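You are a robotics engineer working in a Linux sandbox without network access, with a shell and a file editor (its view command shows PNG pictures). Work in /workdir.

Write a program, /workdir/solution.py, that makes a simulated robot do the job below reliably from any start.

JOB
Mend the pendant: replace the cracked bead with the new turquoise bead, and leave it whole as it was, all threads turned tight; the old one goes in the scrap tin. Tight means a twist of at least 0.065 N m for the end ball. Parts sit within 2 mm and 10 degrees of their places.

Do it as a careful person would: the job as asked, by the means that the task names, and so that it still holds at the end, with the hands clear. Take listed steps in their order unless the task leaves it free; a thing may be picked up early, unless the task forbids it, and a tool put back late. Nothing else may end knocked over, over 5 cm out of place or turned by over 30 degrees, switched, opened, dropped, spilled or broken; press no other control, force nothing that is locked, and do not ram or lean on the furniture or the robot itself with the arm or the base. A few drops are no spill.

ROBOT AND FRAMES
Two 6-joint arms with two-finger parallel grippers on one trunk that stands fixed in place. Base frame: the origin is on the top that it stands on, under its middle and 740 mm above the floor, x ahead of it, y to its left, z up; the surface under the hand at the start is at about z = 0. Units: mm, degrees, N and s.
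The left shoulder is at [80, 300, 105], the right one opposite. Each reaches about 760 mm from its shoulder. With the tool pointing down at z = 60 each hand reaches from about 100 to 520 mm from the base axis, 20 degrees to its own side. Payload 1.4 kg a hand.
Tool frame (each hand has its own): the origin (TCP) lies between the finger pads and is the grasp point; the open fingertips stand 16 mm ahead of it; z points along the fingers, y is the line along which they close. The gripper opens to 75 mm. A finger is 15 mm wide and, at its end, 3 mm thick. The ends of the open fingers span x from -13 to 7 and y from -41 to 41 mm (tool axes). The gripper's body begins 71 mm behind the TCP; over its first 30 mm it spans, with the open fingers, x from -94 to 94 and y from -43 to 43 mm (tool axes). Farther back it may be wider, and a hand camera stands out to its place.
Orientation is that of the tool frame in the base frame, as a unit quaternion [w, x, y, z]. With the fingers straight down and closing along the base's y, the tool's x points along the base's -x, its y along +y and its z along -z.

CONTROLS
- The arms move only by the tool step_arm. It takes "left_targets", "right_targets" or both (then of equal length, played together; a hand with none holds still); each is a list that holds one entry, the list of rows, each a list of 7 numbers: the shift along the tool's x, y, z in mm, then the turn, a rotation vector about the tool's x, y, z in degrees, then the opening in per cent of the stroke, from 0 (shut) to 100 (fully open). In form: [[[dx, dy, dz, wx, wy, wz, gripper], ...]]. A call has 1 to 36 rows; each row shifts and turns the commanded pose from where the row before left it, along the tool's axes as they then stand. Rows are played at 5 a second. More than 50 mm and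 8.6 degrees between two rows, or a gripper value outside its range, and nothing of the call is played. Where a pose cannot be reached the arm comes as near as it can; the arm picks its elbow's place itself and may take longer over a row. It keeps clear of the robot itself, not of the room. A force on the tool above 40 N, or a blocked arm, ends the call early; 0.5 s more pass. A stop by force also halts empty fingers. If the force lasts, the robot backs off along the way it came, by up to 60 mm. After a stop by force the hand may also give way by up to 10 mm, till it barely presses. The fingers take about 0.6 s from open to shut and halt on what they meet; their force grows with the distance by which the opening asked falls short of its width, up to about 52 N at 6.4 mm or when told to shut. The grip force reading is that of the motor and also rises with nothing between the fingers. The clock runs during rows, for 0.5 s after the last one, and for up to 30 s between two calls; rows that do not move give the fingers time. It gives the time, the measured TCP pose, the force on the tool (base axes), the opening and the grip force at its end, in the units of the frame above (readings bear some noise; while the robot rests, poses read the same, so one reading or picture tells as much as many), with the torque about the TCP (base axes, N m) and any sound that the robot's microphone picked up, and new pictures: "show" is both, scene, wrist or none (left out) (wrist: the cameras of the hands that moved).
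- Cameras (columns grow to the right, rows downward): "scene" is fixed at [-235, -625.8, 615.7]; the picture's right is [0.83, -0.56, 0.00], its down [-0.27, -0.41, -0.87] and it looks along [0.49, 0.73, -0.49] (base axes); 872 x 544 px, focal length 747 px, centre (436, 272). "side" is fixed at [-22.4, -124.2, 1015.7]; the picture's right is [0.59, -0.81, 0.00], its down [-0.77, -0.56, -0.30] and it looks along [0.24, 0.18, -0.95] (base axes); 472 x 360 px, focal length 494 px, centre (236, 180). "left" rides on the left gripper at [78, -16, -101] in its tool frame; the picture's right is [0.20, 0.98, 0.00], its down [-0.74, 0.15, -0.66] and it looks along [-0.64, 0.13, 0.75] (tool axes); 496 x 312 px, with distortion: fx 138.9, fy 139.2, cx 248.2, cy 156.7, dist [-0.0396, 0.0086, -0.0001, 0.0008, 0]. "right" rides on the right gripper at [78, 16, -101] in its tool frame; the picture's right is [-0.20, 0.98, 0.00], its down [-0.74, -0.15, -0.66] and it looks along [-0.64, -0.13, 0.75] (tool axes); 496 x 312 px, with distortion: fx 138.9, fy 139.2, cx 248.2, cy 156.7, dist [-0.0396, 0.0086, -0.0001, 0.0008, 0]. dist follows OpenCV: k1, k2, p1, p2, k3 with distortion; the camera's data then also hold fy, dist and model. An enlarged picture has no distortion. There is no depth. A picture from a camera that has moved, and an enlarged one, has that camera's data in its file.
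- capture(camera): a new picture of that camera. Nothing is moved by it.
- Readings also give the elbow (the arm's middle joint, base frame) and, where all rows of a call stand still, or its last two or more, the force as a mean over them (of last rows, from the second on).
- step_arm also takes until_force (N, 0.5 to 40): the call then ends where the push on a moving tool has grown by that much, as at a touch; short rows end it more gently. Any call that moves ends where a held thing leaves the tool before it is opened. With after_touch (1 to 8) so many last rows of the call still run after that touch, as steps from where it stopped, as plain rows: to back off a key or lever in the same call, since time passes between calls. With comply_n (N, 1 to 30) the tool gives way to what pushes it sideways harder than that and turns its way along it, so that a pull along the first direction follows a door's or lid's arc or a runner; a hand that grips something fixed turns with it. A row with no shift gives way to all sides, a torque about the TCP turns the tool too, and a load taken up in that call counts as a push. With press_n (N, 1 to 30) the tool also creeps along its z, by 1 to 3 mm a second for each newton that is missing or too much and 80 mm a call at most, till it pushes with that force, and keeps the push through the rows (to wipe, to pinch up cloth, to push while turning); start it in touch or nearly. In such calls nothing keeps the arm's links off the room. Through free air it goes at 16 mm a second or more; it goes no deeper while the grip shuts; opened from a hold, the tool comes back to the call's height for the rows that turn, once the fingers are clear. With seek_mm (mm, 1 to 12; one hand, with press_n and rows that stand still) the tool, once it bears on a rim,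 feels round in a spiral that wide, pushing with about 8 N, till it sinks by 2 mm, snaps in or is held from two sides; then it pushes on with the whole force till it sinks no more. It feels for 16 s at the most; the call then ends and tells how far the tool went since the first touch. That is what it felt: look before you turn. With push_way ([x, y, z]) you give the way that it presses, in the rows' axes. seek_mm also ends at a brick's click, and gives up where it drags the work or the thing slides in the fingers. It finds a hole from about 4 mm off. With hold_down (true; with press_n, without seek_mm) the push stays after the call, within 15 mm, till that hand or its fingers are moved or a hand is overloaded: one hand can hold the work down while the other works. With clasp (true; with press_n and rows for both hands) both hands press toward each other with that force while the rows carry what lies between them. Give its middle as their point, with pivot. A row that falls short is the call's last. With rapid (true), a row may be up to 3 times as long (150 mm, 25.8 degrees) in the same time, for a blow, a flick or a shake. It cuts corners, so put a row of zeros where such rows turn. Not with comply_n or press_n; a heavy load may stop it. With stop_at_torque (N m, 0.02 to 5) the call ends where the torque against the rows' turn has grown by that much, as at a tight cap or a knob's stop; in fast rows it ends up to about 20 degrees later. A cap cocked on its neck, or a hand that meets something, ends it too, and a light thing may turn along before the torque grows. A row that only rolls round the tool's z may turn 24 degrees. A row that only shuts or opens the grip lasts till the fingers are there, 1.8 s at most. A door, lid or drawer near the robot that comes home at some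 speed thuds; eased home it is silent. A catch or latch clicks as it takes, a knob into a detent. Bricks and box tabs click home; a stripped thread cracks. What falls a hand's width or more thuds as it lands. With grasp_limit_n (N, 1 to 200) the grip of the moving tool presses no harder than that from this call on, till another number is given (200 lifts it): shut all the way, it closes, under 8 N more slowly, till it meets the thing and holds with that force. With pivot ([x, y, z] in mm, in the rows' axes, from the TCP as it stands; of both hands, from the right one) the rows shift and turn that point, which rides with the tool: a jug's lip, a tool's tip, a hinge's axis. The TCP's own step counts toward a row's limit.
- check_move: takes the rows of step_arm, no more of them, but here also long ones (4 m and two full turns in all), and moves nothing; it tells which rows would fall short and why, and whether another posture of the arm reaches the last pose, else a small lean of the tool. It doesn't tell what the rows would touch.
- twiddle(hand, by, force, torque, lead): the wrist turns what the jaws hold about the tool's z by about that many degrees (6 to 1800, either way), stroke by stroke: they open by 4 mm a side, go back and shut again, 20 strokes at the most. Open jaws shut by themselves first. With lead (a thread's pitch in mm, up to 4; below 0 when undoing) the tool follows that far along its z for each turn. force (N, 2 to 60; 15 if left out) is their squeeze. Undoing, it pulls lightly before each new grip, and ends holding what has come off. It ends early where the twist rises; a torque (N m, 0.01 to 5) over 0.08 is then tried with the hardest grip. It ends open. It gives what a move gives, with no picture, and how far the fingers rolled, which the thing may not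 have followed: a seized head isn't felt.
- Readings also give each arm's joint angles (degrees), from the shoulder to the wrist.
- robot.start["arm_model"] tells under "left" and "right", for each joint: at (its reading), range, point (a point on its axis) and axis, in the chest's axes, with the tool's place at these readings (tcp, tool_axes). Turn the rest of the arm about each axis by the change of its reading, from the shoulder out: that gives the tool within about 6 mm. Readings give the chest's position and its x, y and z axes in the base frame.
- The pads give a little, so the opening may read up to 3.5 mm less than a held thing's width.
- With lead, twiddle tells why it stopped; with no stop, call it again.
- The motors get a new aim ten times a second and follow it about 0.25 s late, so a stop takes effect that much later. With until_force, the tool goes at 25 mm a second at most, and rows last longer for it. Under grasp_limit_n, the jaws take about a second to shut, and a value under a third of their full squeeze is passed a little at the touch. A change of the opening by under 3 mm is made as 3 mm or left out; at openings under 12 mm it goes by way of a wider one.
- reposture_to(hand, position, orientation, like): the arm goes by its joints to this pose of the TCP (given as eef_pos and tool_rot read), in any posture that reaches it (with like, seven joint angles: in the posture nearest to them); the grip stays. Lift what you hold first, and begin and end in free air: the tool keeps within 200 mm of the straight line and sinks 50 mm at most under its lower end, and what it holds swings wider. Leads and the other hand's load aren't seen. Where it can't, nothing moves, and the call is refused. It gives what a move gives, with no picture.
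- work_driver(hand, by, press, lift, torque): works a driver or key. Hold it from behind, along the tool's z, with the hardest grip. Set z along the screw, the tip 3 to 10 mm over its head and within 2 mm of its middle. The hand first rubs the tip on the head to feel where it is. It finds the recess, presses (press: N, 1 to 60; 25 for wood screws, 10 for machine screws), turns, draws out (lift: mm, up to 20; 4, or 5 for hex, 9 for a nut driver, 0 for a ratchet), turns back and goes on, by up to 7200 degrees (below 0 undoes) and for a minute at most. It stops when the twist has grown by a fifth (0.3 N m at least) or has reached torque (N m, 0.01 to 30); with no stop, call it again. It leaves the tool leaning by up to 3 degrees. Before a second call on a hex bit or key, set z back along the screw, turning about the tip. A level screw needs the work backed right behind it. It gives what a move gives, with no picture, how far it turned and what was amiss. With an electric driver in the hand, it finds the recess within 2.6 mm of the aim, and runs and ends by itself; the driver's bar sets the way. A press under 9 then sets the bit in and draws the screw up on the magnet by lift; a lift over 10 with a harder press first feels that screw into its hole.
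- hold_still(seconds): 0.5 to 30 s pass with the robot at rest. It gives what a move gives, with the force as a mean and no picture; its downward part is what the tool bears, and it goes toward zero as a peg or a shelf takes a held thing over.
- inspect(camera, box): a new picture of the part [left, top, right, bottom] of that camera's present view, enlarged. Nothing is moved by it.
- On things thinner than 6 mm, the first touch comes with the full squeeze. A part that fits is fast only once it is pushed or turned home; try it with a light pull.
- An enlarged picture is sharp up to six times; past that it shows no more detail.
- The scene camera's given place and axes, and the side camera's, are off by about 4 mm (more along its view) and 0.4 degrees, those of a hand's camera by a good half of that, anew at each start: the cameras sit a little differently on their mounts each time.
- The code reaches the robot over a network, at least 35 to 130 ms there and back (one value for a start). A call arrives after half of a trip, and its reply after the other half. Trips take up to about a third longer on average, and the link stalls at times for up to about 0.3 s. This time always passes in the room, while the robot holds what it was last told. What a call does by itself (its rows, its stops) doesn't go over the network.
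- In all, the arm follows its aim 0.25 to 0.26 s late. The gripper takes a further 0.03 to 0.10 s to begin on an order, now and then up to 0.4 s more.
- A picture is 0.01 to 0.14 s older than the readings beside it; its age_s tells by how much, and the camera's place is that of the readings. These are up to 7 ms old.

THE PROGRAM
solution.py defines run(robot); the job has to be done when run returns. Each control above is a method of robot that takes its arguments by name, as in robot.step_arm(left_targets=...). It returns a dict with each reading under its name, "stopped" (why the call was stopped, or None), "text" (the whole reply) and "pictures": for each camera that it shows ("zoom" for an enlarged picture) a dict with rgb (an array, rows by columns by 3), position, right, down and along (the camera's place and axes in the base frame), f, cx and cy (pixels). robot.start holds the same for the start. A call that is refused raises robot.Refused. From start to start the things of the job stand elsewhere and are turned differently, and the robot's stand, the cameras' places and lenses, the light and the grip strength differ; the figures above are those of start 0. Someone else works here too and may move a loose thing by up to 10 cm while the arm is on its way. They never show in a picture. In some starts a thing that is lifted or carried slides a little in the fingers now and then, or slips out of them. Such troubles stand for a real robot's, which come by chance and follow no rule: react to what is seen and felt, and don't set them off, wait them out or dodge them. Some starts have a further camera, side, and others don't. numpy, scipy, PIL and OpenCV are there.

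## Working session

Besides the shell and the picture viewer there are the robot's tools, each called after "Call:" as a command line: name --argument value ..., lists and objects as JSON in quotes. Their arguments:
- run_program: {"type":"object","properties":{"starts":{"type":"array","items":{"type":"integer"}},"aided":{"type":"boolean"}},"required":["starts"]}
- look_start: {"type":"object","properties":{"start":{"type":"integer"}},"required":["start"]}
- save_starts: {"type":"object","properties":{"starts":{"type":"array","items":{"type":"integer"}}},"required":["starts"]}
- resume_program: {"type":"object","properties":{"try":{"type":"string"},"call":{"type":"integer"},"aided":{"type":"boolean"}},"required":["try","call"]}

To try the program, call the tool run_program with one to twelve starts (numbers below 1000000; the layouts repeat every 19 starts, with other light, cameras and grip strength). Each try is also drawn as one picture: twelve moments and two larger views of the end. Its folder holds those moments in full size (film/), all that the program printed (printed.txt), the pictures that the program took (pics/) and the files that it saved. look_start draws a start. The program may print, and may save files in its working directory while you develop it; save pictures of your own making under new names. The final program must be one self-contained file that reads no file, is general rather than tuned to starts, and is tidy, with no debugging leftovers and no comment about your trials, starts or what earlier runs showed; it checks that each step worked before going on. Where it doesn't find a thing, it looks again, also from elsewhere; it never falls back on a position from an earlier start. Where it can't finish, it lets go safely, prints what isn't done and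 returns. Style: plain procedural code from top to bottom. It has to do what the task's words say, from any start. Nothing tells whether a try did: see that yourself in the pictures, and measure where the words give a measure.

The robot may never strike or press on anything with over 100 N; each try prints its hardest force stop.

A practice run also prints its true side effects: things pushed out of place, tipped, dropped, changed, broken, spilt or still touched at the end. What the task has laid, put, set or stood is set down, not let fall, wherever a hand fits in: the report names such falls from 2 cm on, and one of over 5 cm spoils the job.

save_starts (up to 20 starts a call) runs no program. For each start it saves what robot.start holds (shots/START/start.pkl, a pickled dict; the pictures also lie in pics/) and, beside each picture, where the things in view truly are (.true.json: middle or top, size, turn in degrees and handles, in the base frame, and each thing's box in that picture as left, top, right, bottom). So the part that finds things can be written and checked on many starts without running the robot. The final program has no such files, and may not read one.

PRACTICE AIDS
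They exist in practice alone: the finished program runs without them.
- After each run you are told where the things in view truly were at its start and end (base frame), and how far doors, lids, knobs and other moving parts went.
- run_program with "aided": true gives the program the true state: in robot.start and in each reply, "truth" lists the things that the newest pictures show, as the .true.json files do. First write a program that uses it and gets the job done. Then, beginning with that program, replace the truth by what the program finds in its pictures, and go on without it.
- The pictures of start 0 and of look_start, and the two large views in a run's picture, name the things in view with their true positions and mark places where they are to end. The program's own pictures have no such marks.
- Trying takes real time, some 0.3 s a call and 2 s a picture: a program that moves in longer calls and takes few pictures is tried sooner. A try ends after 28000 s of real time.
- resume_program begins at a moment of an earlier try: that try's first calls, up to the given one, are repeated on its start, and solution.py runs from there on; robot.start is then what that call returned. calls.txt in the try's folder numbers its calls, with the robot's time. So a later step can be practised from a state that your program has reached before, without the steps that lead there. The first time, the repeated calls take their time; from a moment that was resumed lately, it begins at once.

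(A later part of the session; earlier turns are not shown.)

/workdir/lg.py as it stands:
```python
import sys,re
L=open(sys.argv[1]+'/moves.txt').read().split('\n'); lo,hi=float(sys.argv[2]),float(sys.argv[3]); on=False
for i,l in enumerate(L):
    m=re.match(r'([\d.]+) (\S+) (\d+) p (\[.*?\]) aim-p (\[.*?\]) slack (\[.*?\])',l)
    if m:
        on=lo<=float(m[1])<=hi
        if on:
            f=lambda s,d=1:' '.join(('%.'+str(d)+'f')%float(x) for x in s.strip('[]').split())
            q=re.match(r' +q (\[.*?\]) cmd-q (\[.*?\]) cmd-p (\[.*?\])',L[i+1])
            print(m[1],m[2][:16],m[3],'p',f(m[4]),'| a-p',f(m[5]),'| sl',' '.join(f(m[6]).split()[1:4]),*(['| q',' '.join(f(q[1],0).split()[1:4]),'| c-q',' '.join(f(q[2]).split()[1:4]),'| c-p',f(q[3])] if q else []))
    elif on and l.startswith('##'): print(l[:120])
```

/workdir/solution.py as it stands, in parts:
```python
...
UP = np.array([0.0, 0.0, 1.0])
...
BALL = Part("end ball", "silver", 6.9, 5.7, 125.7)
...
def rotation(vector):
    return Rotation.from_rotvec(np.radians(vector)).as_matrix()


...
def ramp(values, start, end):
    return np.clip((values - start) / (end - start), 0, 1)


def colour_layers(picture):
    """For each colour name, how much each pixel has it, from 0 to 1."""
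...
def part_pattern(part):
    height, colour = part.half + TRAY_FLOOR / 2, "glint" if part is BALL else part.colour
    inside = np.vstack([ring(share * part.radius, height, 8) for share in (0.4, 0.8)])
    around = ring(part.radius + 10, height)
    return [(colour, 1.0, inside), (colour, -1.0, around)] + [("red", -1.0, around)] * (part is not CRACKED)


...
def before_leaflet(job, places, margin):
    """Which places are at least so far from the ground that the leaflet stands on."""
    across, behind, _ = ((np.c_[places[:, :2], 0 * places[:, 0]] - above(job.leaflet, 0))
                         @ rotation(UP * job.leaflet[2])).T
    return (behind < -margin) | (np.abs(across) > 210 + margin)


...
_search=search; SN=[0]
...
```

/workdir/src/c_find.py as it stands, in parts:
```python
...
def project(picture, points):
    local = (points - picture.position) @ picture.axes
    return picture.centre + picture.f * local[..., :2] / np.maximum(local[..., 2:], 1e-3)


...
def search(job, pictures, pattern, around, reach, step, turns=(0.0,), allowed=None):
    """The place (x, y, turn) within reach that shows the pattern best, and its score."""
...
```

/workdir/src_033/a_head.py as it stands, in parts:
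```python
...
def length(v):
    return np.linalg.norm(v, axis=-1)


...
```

View /workdir/tmp/a.png

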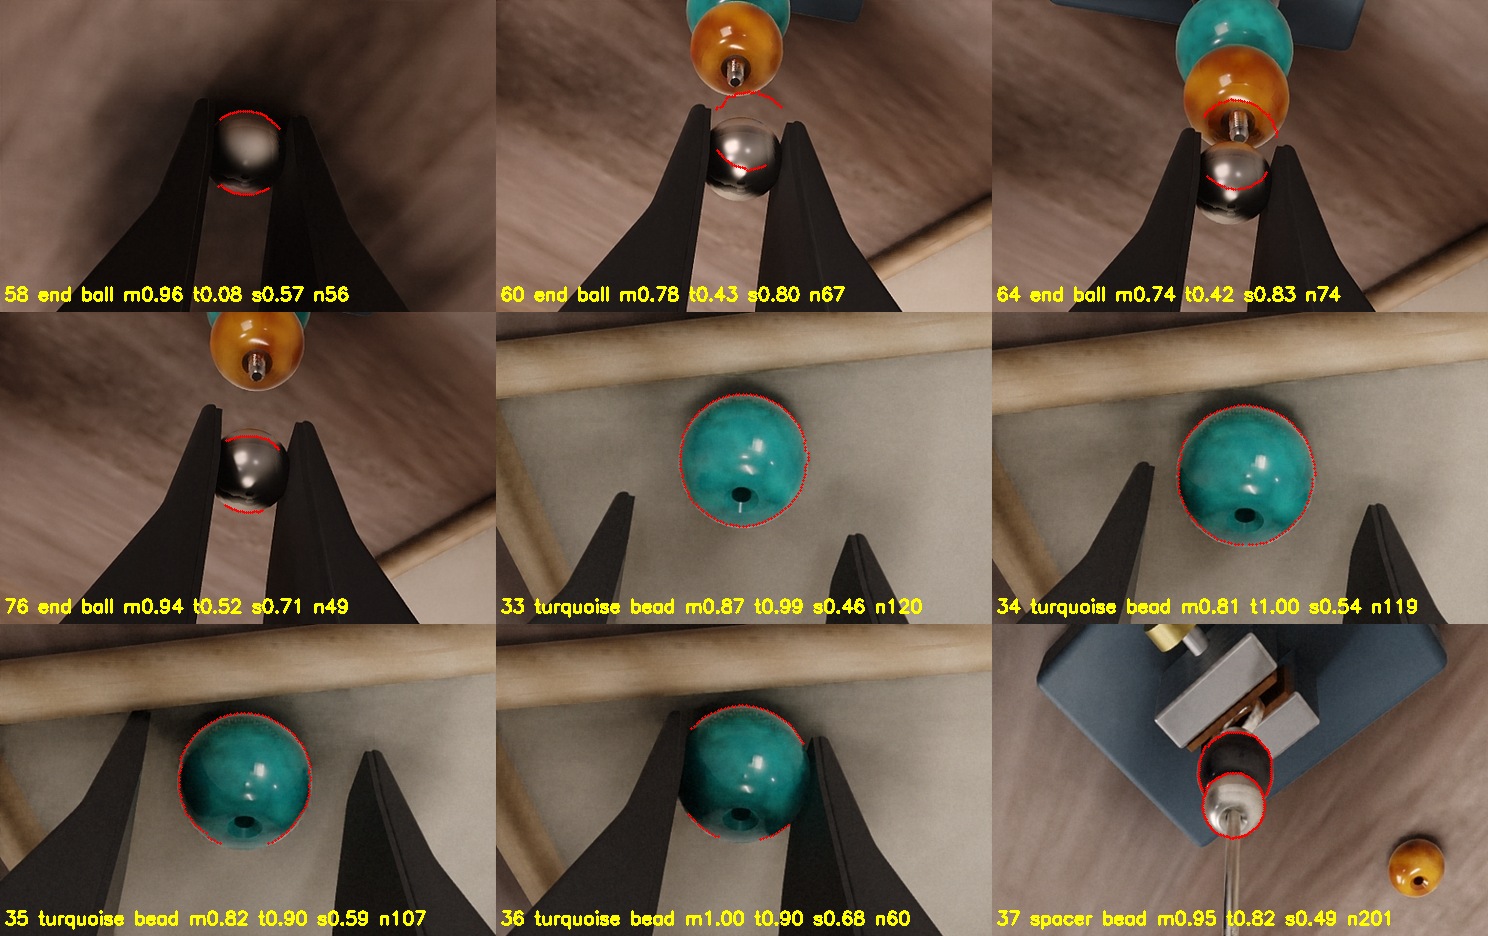

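```bash
cd /workdir && cat > /tmp/z.py <<'EOF'
import re,glob,numpy as np
out=[]
for f in sorted(glob.glob('runs/035_*/moves.txt')):
    L=open(f).read().split('\n'); zs=[]
    for l in L:
        m=re.match(r'([\d.]+) (\S+) (\d+) p \[(.*?)\]',l)
        if m: zs.append((m[2],float(m[4].split()[2])))
        if l.startswith('## floor'): j=(zs[-1][1]-zs[-2][1], zs[-1][1]-min(z for _,z in zs[-5:]))
        m=re.match(r'## by size (\w+) \w+ \[(.*)\]',l)
        if m: out.append((m[1],f[14:16],*j,float(m[2].split()[2])))
for n in('end','amber','turquoise'):
    print(n,' '.join('%s:(%.1f %.1f | %.1f)'%o[1:] for o in out if o[0]==n))
EOF
python /tmp/z.py; python lg.py runs/035_start61 395 450 | grep -v "^##" | cut -c1-75 | awk 'NR%1==0' | tail -32; grep -E "^## (tin|down cr)" runs/035_start61/moves.txt
```

```text
end 33:(0.3 0.3 | -0.3) 34:(0.4 0.4 | 1.1) 34:(0.2 0.2 | 0.6) 35:(0.3 0.3 | -0.7) 36:(0.4 0.4 | 1.0) 37:(0.2 0.2 | -0.2) 38:(0.1 0.1 | -0.5) 41:(0.4 0.4 | -0.7) 42:(0.4 0.4 | -0.3) 44:(0.5 0.5 | 0.0) 46:(0.5 0.5 | -0.9) 61:(0.6 0.6 | -0.3) 63:(0.4 0.7 | 0.5)
amber 33:(0.3 0.4 | -1.6) 34:(0.5 0.5 | -1.6) 35:(0.3 0.4 | -3.2) 36:(0.5 0.5 | 1.6) 37:(0.1 0.5 | 0.1) 38:(0.4 0.6 | -1.7) 41:(0.3 0.4 | 0.2) 42:(0.5 0.6 | -1.4) 44:(0.4 0.6 | 1.1) 46:(0.5 0.5 | 1.4) 61:(0.6 0.6 | 1.9) 63:(0.3 0.4 | 1.7)
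turquoise 33:(0.4 0.4 | -0.1) 34:(0.4 0.6 | -2.5) 35:(0.5 0.5 | -2.1) 36:(0.4 0.4 | 0.7) 37:(0.1 0.1 | 0.5) 38:(0.1 0.1 | -2.2) 41:(0.5 0.8 | -0.7) 42:(-0.2 0.0 | -1.7) 44:(0.7 0.7 | -0.5) 46:(0.5 0.5 | 0.0) 61:(0.8 0.8 | -1.8) 63:(0.3 0.3 | -0.6)
395.1 relax<put_down<l 1 p 317.4 151.6 16.7 | a-p -1.2 -0.1 -2.7 | sl 0.3 0
396.3 set_fingers<open 2 p 317.4 151.5 16.7 | a-p -1.2 -0.0 -2.7 | sl 0.3 0
398.3 line_to<lift<put 7 p 315.8 152.5 46.0 | a-p 2.4 -2.2 5.2 | sl -0.5 -0
399.4 set_fingers<open 2 p 316.2 152.2 46.2 | a-p 2.0 -1.9 5.0 | sl -0.5 -0
403.9 travel<take<take 17 p 430.0 157.8 145.9 | a-p 1.8 3.9 -2.2 | sl 0.6 -
406.4 line_to<take<tak 8 p 431.6 160.7 117.1 | a-p -1.1 1.2 3.6 | sl -0.8 0
407.7 line_to<take<tak 3 p 431.8 160.7 112.4 | a-p -1.7 -1.5 0.4 | sl -0.9 
409.3 line_to<take<tak 5 p 430.7 160.4 99.1 | a-p -1.0 -2.3 5.7 | sl -0.9 0
410.4 settle_at<take<t 1 p 430.0 159.6 101.8 | a-p -0.7 -2.1 3.8 | sl -0.2 
411.2 relax<settle_at< 1 p 430.1 159.6 100.4 | a-p -0.7 -1.1 3.1 | sl -0.2 
412.8 set_fingers<clos 2 p 429.6 159.7 100.5 | a-p -0.1 -1.3 3.0 | sl 0.2 -
417.9 line_to<lift<tak 22 p 428.5 160.2 155.7 | a-p -0.0 -1.4 2.3 | sl -0.4
421.8 travel<view_over 16 p 274.9 72.3 173.3 | a-p -3.2 -0.2 0.6 | sl -0.2 
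425.8 travel<hover_ove 15 p 287.1 54.9 56.1 | a-p 0.8 2.5 -6.5 | sl 1.2 0.0
428.1 line_to<put_down 7 p 287.6 59.2 26.4 | a-p -0.2 0.6 -3.7 | sl 1.0 -0.
429.1 feel<put_down<sc 2 p 287.1 60.1 22.9 | a-p 0.5 -0.2 -0.1 | sl 0.3 -0.
430.3 feel<put_down<sc 2 p 288.2 61.4 22.2 | a-p -0.8 -1.2 -0.8 | sl 0.4 -0
431.3 feel<put_down<sc 2 p 287.8 61.9 21.3 | a-p -0.7 -1.4 -1.4 | sl 0.5 -0
432.3 feel<put_down<sc 2 p 287.6 62.1 21.1 | a-p -0.8 -1.2 -2.7 | sl 0.8 -0
433.3 feel<put_down<sc 2 p 287.6 62.0 21.0 | a-p -1.2 -0.9 -4.2 | sl 1.0 -0
434.3 feel<put_down<sc 2 p 287.6 61.8 20.5 | a-p -1.4 -0.4 -5.1 | sl 0.9 0.
435.2 feel<put_down<sc 2 p 287.6 61.8 20.5 | a-p -1.8 -0.1 -6.6 | sl 1.2 0.
436.2 feel<put_down<sc 2 p 287.6 61.8 20.3 | a-p -2.0 0.3 -7.9 | sl 1.3 0.2
437.3 feel<put_down<sc 2 p 287.7 62.0 20.1 | a-p -2.5 0.4 -9.2 | sl 1.5 0.2
438.3 feel<put_down<sc 2 p 287.6 61.7 20.1 | a-p -2.7 0.9 -10.6 | sl 1.4 0.
439.1 relax<put_down<s 1 p 287.7 61.8 20.7 | a-p -0.5 0.6 -3.0 | sl 0.4 0.2
440.3 set_fingers<open 2 p 288.0 63.5 20.9 | a-p -0.8 -1.1 -3.2 | sl 0.4 0.
442.3 line_to<lift<put 7 p 287.9 63.7 48.4 | a-p 0.2 -1.9 7.2 | sl -1.0 -0.
447.1 travel<view_over 20 p 434.0 117.8 174.9 | a-p 1.7 1.6 -6.2 | sl 0.2 1
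448.8 set_fingers<open 2 p 434.1 117.8 174.8 | a-p 1.6 1.6 -6.0 | sl 0.1 1.
## tin [288.  55.  60.] 0.79
## tin again [1.   3.   1.88] 0.8
## down cracked bead [-0.73  3.73  1.21]
```

```bash
cd /workdir && cat > gl.py <<'EOF'
import pickle,glob,re,numpy as np,cv2
from types import SimpleNamespace
def load():
    out=[]
    for d in sorted(glob.glob('runs/035_*')):
        m=open(d+'/moves.txt').read(); f=re.search(r'FAKE end ball \[(.*?)\]',m); ball=np.array(f[1].split(),float)
        if d.endswith('63'): lim=1
        else: lim=99
        clamp=np.array(re.findall(r'## clamp \[(.*?)\]',m)[-1].split(),float)
        tin=np.array(re.findall(r'## tin \[(.*?)\]',m)[-1].split(),float); tray=np.array(re.findall(r'## survey \[.*?\] \[(.*?)\]',m)[-1].split(),float)
        seen=set()
        for g in sorted(glob.glob(d+'/s*_glint.pkl'),key=lambda s:int(re.search(r'/s(\d+)_',s)[1])):
            D=pickle.load(open(g,'rb')); p=D['pics'][0]; key=tuple(p['position'].round(1))
            if key in seen or len(seen)>=lim: continue
            seen.add(key); out.append(dict(run=d[-2:],pic=p,around=D['around'],ball=ball,leaflet=D['leaflet'],clamp=clamp,tin=tin,tray=tray))
    return out
if __name__=='__main__':
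    import solution as S
    V=load(); print(len(V)); ims=[]
    for v in V:
        p=SimpleNamespace(**v['pic'],layers={}); u=S.project(p,v['ball'])
        if S.length(v['ball'][:2]-v['around'][:2])>130: continue
        im=p.rgb.copy(); cv2.circle(im,tuple(u.astype(int)),14,(255,0,0),1); cv2.putText(im,v['run'],(5,20),0,.7,(255,255,0),2); ims.append(im)
    print(len(ims)); ims=[ims[i] for i in (0,1,2,4,5,7,8,9,10,11,12,13,14,15,16)]
    cv2.imwrite('tmp/a.png',np.vstack([np.hstack(ims[i:i+3]) for i in range(0,15,3)])[:,:,::-1])
EOF
python gl.py
```

```text
31
24
```

View /workdir/tmp/a.png

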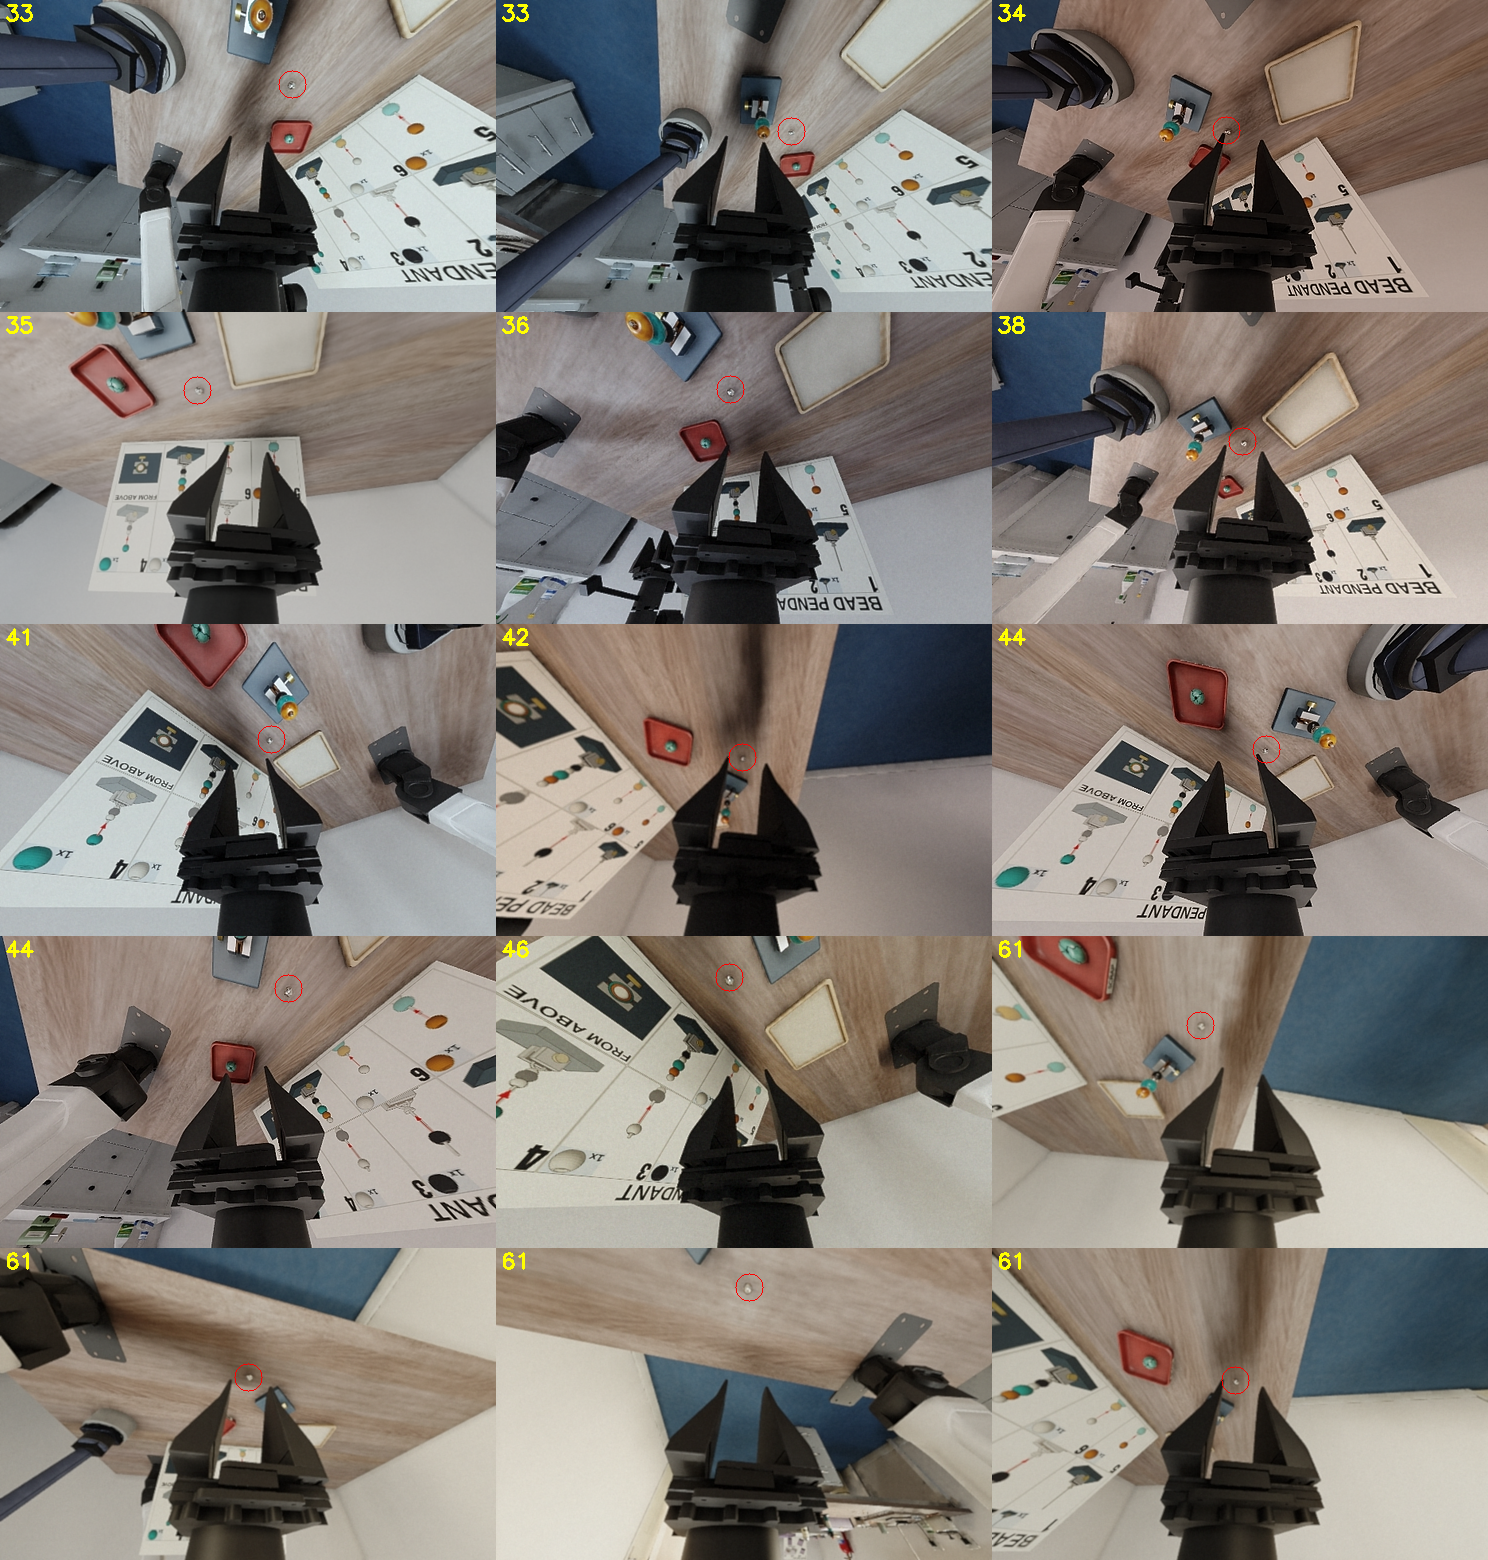

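```bash
cd /workdir && cat > /tmp/g.py <<'EOF'
import sys; sys.path.insert(0,'/workdir')
import gl,solution as S
from solution import *
V=[v for v in gl.load() if length(v['ball'][:2]-v['around'][:2])<130]
def old(rgb):
    grey = np.log(rgb.mean(axis=2) + 10)
    detail = (cv2.GaussianBlur(grey, (0, 0), 0.5) - cv2.GaussianBlur(grey, (0, 0), 3.0)) ** 2
    return ramp(np.sqrt(cv2.GaussianBlur(detail, (0, 0), 0.8)), 0.02, 0.11)
def corner(s,lo,hi,k=0.0,block=5):
    def f(rgb):
        grey = cv2.GaussianBlur(np.log(rgb.mean(axis=2) + 10),(0,0),s).astype(np.float32)
        e=cv2.cornerEigenValsAndVecs(grey,block,3)[...,:2]
        return ramp(np.sqrt(np.maximum(e.min(-1)-k*e.max(-1),0)),lo,hi)
    return f
def rank(v,f,excl):
    p=SimpleNamespace(**v['pic'],layers={}); colour_layers(p)['glint']=f(p.rgb); job=SimpleNamespace(leaflet=v['leaflet'])
    tried=[v['clamp'][:2]]
    def allowed(pl):
        ok=before_leaflet(job,pl,4)&(length(pl[:,None,:2]-tried).min(axis=1)>13)
        if excl:
            ok&=(np.abs((np.c_[pl[:,:2]-v['clamp'][:2],0*pl[:,0]])@rotation(UP*v['clamp'][2]))[:,:2]>[45,35]).any(1)
            ok&=length(pl[:,None,:2]-[[0,0],[58,300],[58,-300]]).min(1)>65
        return ok
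    first=None
    for n in range(6):
        pl,s=S._search(job,[p],part_pattern(BALL),v['around'],130,3,allowed=allowed); tried.append(pl[:2])
        if length(pl[:2]-v['ball'][:2])<12:
            s2=S._search(job,[p],part_pattern(BALL),v['around'],130,3,allowed=allowed)[1]
            return '%d:%.2f/%.2f'%(n,s,s2)
    return '-'
for name,f,e in (('old',old,1),('c.7',corner(.7,.004,.03),1),('c.7k',corner(.7,.004,.03,0.1),1),('c.7k2',corner(.7,.003,.02,0.2),1),('b7',corner(.7,.003,.02,0.15,7),1)):
    print(name,' '.join(rank(v,f,e) for v in V),flush=True)
EOF
python /tmp/g.py
```

```text
old 0:0.69/0.55 0:0.69/0.49 - 0:0.60/0.56 0:0.71/0.58 0:0.67/0.54 0:0.73/0.40 0:0.61/0.52 0:0.73/0.56 0:0.69/0.39 2:0.47/0.34 0:0.77/0.52 0:0.71/0.59 0:0.76/0.54 3:0.53/0.52 0:0.69/0.57 0:0.64/0.60 0:0.74/0.60 0:0.74/0.53 - 0:0.68/0.60 3:0.56/0.55 0:0.76/0.62 0:0.76/0.58
c.7 2:0.38/0.31 1:0.36/0.33 - - 0:0.72/0.63 - 0:0.42/0.41 - - - - 0:0.58/0.54 0:0.42/0.42 0:0.62/0.57 0:0.33/0.30 0:0.63/0.54 - 0:0.53/0.51 0:0.61/0.46 3:0.30/0.30 0:0.62/0.46 - 1:0.53/0.41 0:0.54/0.43
c.7k 2:0.63/0.57 5:0.58/0.55 3:0.57/0.56 - 0:0.78/0.54 - 0:0.69/0.65 - 3:0.58/0.51 - 2:0.64/0.57 0:0.70/0.69 0:0.65/0.59 1:0.70/0.68 3:0.58/0.51 2:0.61/0.51 1:0.65/0.70 2:0.65/0.63 2:0.72/0.67 1:0.63/0.61 2:0.56/0.46 2:0.56/0.57 2:0.65/0.66 2:0.63/0.59
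c.7k2 1:0.72/0.66 3:0.54/0.54 2:0.70/0.66 0:0.71/0.71 0:0.72/0.57 - 2:0.59/0.57 - 4:0.56/0.47 1:0.66/0.61 1:0.75/0.73 1:0.73/0.71 1:0.61/0.60 0:0.70/0.68 0:0.70/0.66 5:0.51/0.46 0:0.79/0.65 5:0.57/0.50 0:0.70/0.69 2:0.63/0.62 4:0.52/0.48 0:0.65/0.59 5:0.47/0.44 4:0.63/0.56
b7 - - - - 0:0.78/0.63 - 2:0.68/0.66 - - - - 0:0.70/0.70 2:0.62/0.63 3:0.67/0.63 4:0.48/0.48 3:0.65/0.58 - 4:0.62/0.62 3:0.66/0.65 4:0.55/0.55 2:0.63/0.54 - 3:0.68/0.60 5:0.62/0.58
```

```bash
cd /workdir && cat build.sh && wc -l src/* && cat src/a_head.py src/b_arm.py
```

```text
cat src/[a-z]_*.py $@ > solution.py; python lint.py
   85 src/a_head.py
  240 src/b_arm.py
  156 src/c_find.py
  204 src/d_measure.py
  120 src/e_plan.py
  215 src/f_look.py
  298 src/g_act.py
  122 src/h_job.py
 1440 total
"""Mend the bead pendant: swap the cracked bead for the new one and screw the end ball back on.

Lengths are in mm and angles in degrees.  The arm's readings are some degrees off, so the
program measures the joints' offsets with the hand camera and plans in true coordinates.
"""
import re
from collections import namedtuple
from types import SimpleNamespace

import cv2
import numpy as np
from scipy.ndimage import gaussian_filter1d
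from scipy.optimize import least_squares
from scipy.spatial.transform import Rotation

UP = np.array([0.0, 0.0, 1.0])
JOINTS = [0, 1, 3, 4, 5, 6]

# A part is a sphere with flats `half` from its centre; on the pin its centre is at height `seat`.
Part = namedtuple("Part", "name colour radius half seat")
ONYX = Part("onyx bead", "dark", 8.7, 7.5, 65.6)
SPACER = Part("spacer bead", "silver", 7.0, 6.0, 79.0)
CRACKED = Part("cracked bead", "green", 11.4, 9.5, 94.5)
NEW = Part("turquoise bead", "green", 11.4, 9.5, 94.5)
AMBER = Part("amber bead", "amber", 9.35, 8.0, 112.0)
BALL = Part("end ball", "silver", 6.9, 5.7, 125.7)
PIN_TOP = 125.0
TRAY_FLOOR = 6.0
TIN_FLOOR = 4.0


class Setback(Exception):
    """A step didn't go as planned; the robot looks again and repeats it."""


# ---------------------------------------------------------------- geometry

def unit(v):
    return v / np.linalg.norm(v, axis=-1, keepdims=True)


def length(v):
    return np.linalg.norm(v, axis=-1)


def rotation(vector):
    return Rotation.from_rotvec(np.radians(vector)).as_matrix()


def rotation_vector(matrix):
    return np.degrees(Rotation.from_matrix(matrix).as_rotvec())


def turned(matrix, vector):
    return np.einsum("...ij,...j->...i", matrix, vector)


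def grid(*ranges):
    return np.stack(np.meshgrid(*ranges, indexing="ij"), axis=-1).reshape(-1, len(ranges)).astype(float)


def ring(radius, height=0.0, count=12):
    angles = np.arange(count) * 2 * np.pi / count
    return np.stack([radius * np.cos(angles), radius * np.sin(angles), np.full(count, height)], axis=1)


def frame(half_x, half_y, height, count=5):
    """Points along a level rectangle."""
    steps = np.linspace(-1, 1, count)
    return np.vstack([grid(steps * half_x, [-half_y, half_y], [height]),
                      grid([-half_x, half_x], steps[1:-1] * half_y, [height])])


def placed(points, places):
    """A thing's own points in the base frame, for places given as x, y and turn."""
    x, y, turn = np.moveaxis(places, -1, 0)[..., None]
    cos, sin = np.cos(np.radians(turn)), np.sin(np.radians(turn))
    return np.stack([x + cos * points[:, 0] - sin * points[:, 1], y + sin * points[:, 0] + cos * points[:, 1],
                     0 * x + points[:, 2]], axis=-1)


def above(place, height):
    return np.array([place[0], place[1], height])


# ---------------------------------------------------------------- the arm

BACKLASH = np.array([0.12, 0.03, 0.0, 0.0, 0.03, 0.12])
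LEAST_BEND = 42.0    # with a straighter elbow the hand can't be steered finely


def make_arm(robot, side):
    model = robot.start["arm_model"][side]
    chest = UP * robot.start["chest position"][2]
    sign = 1 if side == "right" else -1
    along = unit(np.array([-0.6432, -sign * 0.1330, 0.7541]))
    down = unit(np.cross(along, [-sign * 0.2026, 0.9793, 0.0]))
    arm = SimpleNamespace(
        robot=robot, side=side, at=np.array(model["at"])[JOINTS], limits=np.array(model["range"])[JOINTS],
        axes=unit(np.array(model["axis"])[JOINTS]), points=np.array(model["point"])[JOINTS] + chest,
        tcp=model["tcp"] + chest, tool=Rotation.from_matrix(np.array(model["tool_axes"]).T).as_matrix(),
        lens=np.array([78.2, sign * 16.1, -100.2]), lens_axes=np.stack([np.cross(down, along), down, along], 1),
        offset=np.zeros(6), mount=np.zeros(6), backlash=BACKLASH, friction=np.full(6, 0.25), slack=np.zeros(6),
        motors=None, lag=np.zeros(6), sent=np.zeros(6), opening=100.0, gains=None, tips=[], raised=False,
        held=None, hold=None, lean=0.0)
    arm.limits[2, 0] = LEAST_BEND
    take_readings(arm, robot.start)
    return arm


def forward(arm, joints):
    """Tool position, tool axes and Jacobian at these joint angles (one set or many)."""
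    steps = rotation(((joints - arm.at)[..., None] * arm.axes).reshape(-1, 3)).reshape(*joints.shape, 3, 3)
    turn, shift, axes, points = np.eye(3) + 0 * steps[..., 0, :, :], 0.0, [], []
    for k in range(6):
        axes.append(turn @ arm.axes[k])
        points.append(turn @ arm.points[k] + shift)
        turn = turn @ steps[..., k, :, :]
        shift = points[-1] - turn @ arm.points[k]
    position = turn @ arm.tcp + shift
    jacobian = np.concatenate([np.radians(np.cross(axes, position - np.array(points))), axes], axis=-1)
    return position, turn @ arm.tool, np.moveaxis(jacobian, 0, -1)


def inverse(arm, position, axes, joints, thrift=0.0):
    """True joint angles for a pose, and by how many degrees the joints' limits make the tool miss it.

    With some thrift the tool stays a little tilted, where that spares the joints a long way.
    """
    low, high = arm.limits.T + arm.offset + [[1.5], [-1.5]]
    weight = np.array([1.0, 1.0, 1.0, 0.3, 0.3, 0.3])
    first = joints = np.clip(joints, low, high)
    for _ in range(40):
        now, now_axes, jacobian = forward(arm, joints)
        error = np.r_[position - now, rotation_vector(axes @ now_axes.T)]
        free = np.ones(6)
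        for _ in range(2):
            system = jacobian * weight[:, None] * free
            step = np.linalg.solve(system.T @ system + (1e-3 + thrift) * np.eye(6),
                                   system.T @ (error * weight) + thrift * free * (first - joints))
            free[((joints <= low) & (step < 0)) | ((joints >= high) & (step > 0))] = 0
        if np.abs(step).max() < 0.002:
            break
        joints = np.clip(joints + step * min(1.0, 15 / np.abs(step).max()), low, high)
    return joints, length(error)


def take_readings(arm, reply, passed=()):
    """Keep the reply's readings.

    The rounded motor angles are sharpened by the tool's pose.  Each joint lags its motor by its
    backlash, to a side that follows from the angles passed on the way.
    """
    joints = np.array(reply[arm.side + "_joint angles"])[JOINTS]
    position, axes, jacobian = forward(arm, joints)
    turn = rotation_vector(Rotation.from_quat(np.roll(reply[arm.side + "_tool_rot"], -1)).as_matrix() @ axes.T)
    system = np.vstack([jacobian[:3] / 0.12, jacobian[3:] / 0.06, np.eye(6) / 0.04])
    misfit = np.r_[(reply[arm.side + "_eef_pos"] - position) / 0.12, turn / 0.06, np.zeros(6)]
    motors = joints + np.linalg.lstsq(system, misfit, rcond=None)[0]
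    if arm.motors is not None:
        way = [arm.motors] + [np.where(np.abs(angles - motors) < 0.5, motors, angles) for angles in passed] + [motors]
        for step in np.diff(way, axis=0):
            arm.lag = np.clip(arm.lag + step / np.maximum(arm.backlash, 0.08), -1, 1)
    arm.motors, arm.joints = motors, motors - arm.backlash * arm.lag
    arm.gap = reply[arm.side + "_finger_gap"]
    arm.reply = reply


def tool_pose(arm):
    return forward(arm, arm.joints + arm.offset)[:2]


def bearing(arm, point):
    """The direction from the arm's foot to a point."""
    return np.degrees(np.arctan2(point[1] - arm.points[0][1], point[0] - arm.points[0][0]))


def hand_axes(arm, point, roll=0.0, lean=0.0):
    """Tool axes over a point: fingers down and leaning away from the arm's foot, then turned clockwise."""
    return rotation(UP * (bearing(arm, point) - roll)) @ rotation([0, -lean, 0]) @ np.diag([-1.0, 1.0, -1.0])


def grips(arm, part):
    return -5.0 < arm.gap - 2 * part.radius < 1.5


def rows_through(arm, aims):
    """The rows that step the command from the first of these motor angles through the others."""
    positions, axes, _ = forward(arm, np.array(aims))
    backs = axes[:-1].swapaxes(1, 2)
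    rows = np.c_[turned(backs, np.diff(positions, axis=0)), rotation_vector(backs @ axes[1:]),
                 np.full(len(backs), arm.opening)]
    return {arm.side + "_targets": [rows.tolist()]}


def play_aims(arm, aims, passed=(), **options):
    try:
        reply = arm.robot.step_arm(**rows_through(arm, aims), **options)
    except arm.robot.Refused as refusal:
        raise Setback(str(refusal))
    take_readings(arm, reply, () if reply["stopped"] else passed)
    arm.slack = (arm.motors if reply["stopped"] else aims[-1]) - arm.joints
    arm.sent = arm.sent + aims[-1] - aims[0]
    if reply["stopped"]:
        raise Setback(reply["stopped"])
    if arm.held and not grips(arm, arm.held):
        raise Setback("the %s has left the fingers" % arm.held.name)


def in_rows(arm, path):
    """Split the steps of a path that are too long for one row."""
    path = np.array([arm.joints + arm.offset, *path])
    positions, axes, _ = forward(arm, path)
    counts = 1 + np.maximum(length(np.diff(positions, axis=0)) // 35,
                            length(rotation_vector(axes[1:] @ axes[:-1].swapaxes(1, 2))) // 7.3).astype(int)
    return np.vstack([np.linspace(*ends, count + 1)[1:] for *ends, count in zip(path, path[1:], counts)])


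def led_aims(arm, targets, lead=1.0):
    """The present aim, then those that bring the joints to the targets: each is led by its friction and backlash.

    In free air no joint stays farther than that from its command, which keeps the reckoning from drifting.
    """
    play = arm.friction + arm.backlash
    joints, slack = arm.joints, np.clip(arm.slack, -play, play)
    aims = [joints + slack]
    for target in targets:
        step = target - joints
        led = np.clip(slack + lead * step * np.clip(np.abs(step) * 60, 0, 10), -play, play)
        joints, slack = target, np.where(step * (led - slack) > 0, led, slack)
        aims.append(joints + slack)
    return aims


def follow(arm, path, lead=1.0):
    """Run through true joint angles."""
    targets = in_rows(arm, path) - arm.offset
    aims = led_aims(arm, targets, lead)
    for first in range(0, len(targets), 36):
        play_aims(arm, aims[first:first + 37], targets[first:first + 36])


def relax(arm):
    """Take back any push beyond what the joints' friction holds."""
    held = np.clip(arm.joints + arm.slack, arm.motors - arm.friction / 2, arm.motors + arm.friction / 2)
    play_aims(arm, [arm.joints + arm.slack, held])


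def eased(count):
    """Shares of a way for so many rows, starting and ending gently."""
    time = np.arange(1, count + 1) / count
    return time - 0.6 * np.sin(2 * np.pi * time) / (2 * np.pi)


def joint_path(arm, poses):
    joints, path = arm.joints + arm.offset, []
    for position, axes in poses:
        joints, _ = inverse(arm, position, axes, joints)
        path.append(joints)
    return path


def line_to(arm, position, axes, pace):
    """Move in a straight line, by about `pace` mm a row."""
    start, start_axes = tool_pose(arm)
    turn = rotation_vector(axes @ start_axes.T)
    count = int(max(length(position - start) / pace, length(turn) / 4)) + 2
    poses = [(start + share * (position - start), rotation(turn * share) @ start_axes) for share in eased(count)]
    follow(arm, joint_path(arm, poses))
    if length(tool_pose(arm)[0] - position) > 25:
        raise Setback("the hand can't get there")


def settle_at(arm, position, axes, within):
    """Correct what friction has left.  The joints stick and slip, so it may take many tries."""
    before = arm.sent - arm.joints
    for tries in range(30):
        now, _, jacobian = forward(arm, arm.joints + arm.offset)
        if length((now - position) * [1, 1, 0.6]) < within * (1 + tries / 20):
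            break
        in_vain = arm.sent - arm.joints - before
        if length(jacobian[:3] @ in_vain) > 18:
            play_aims(arm, [arm.joints + arm.slack + in_vain * share for share in (1, 0.5, 0)])
            raise Setback("the hand is held back")
        follow(arm, [inverse(arm, position, axes, arm.joints + arm.offset, thrift=0.1)[0]], lead=0.0)
    relax(arm)
    SAY('settled', tries, tool_pose(arm)[0] - position, 'vain', jacobian[:3] @ (arm.sent - arm.joints - before), quiet=length(tool_pose(arm)[0] - position) < 2.5)


def feel(arm, rise, firmness=2.5):
    """Go up or down by the shoulder alone, so that no other joint's friction leads the tool astray.

    Gives True once the way is made, False where the tool is held back; it then still pushes.
    """
    start, _, jacobian = forward(arm, arm.joints + arm.offset)
    per_mm, least_lag = np.eye(6)[1] * np.sign(rise) / jacobian[2, 1], 0.0
    follow(arm, [arm.joints + arm.offset + share * 1.5 * per_mm for share in eased(2)])
    for sent in np.arange(1.5, abs(rise) + 20, 1.5):
        gone = (tool_pose(arm)[0][2] - start[2]) * np.sign(rise)
        least_lag = min(least_lag, sent - gone)
        FEEL(arm, sent, gone)
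        if gone > abs(rise):
            return True
        if sent - gone - least_lag > firmness * (1 + 0.24 / length(per_mm)):
            break
        play_aims(arm, [arm.joints + arm.slack + share * 1.5 * per_mm for share in (0, 0.5, 1)])
    return False


def measure_friction(arm):
    """Rock every joint in free air: what it loses at a reversal is twice its friction."""
    rock, lost = np.array([2.0, -2.0, 2.0, -2.0, 3.0, 4.0]), []
    for sign in (1, -1, 1, -1, 1, -1):
        before = arm.motors
        play_aims(arm, [before + sign * rock * share for share in [0, *eased(5)]])
        lost.append(np.abs(rock) - np.abs(arm.motors - before))
    arm.friction = np.clip(0.42 * np.mean(lost[1:], axis=0), 0.05, 1.2)
    arm.slack = -np.sign(rock) * (arm.friction + arm.backlash)


def set_fingers(arm, gap, **options):
    arm.opening = float(np.clip(gap / 0.75, 0, 100))
    play_aims(arm, [arm.joints + arm.slack] * 3, **options)
```

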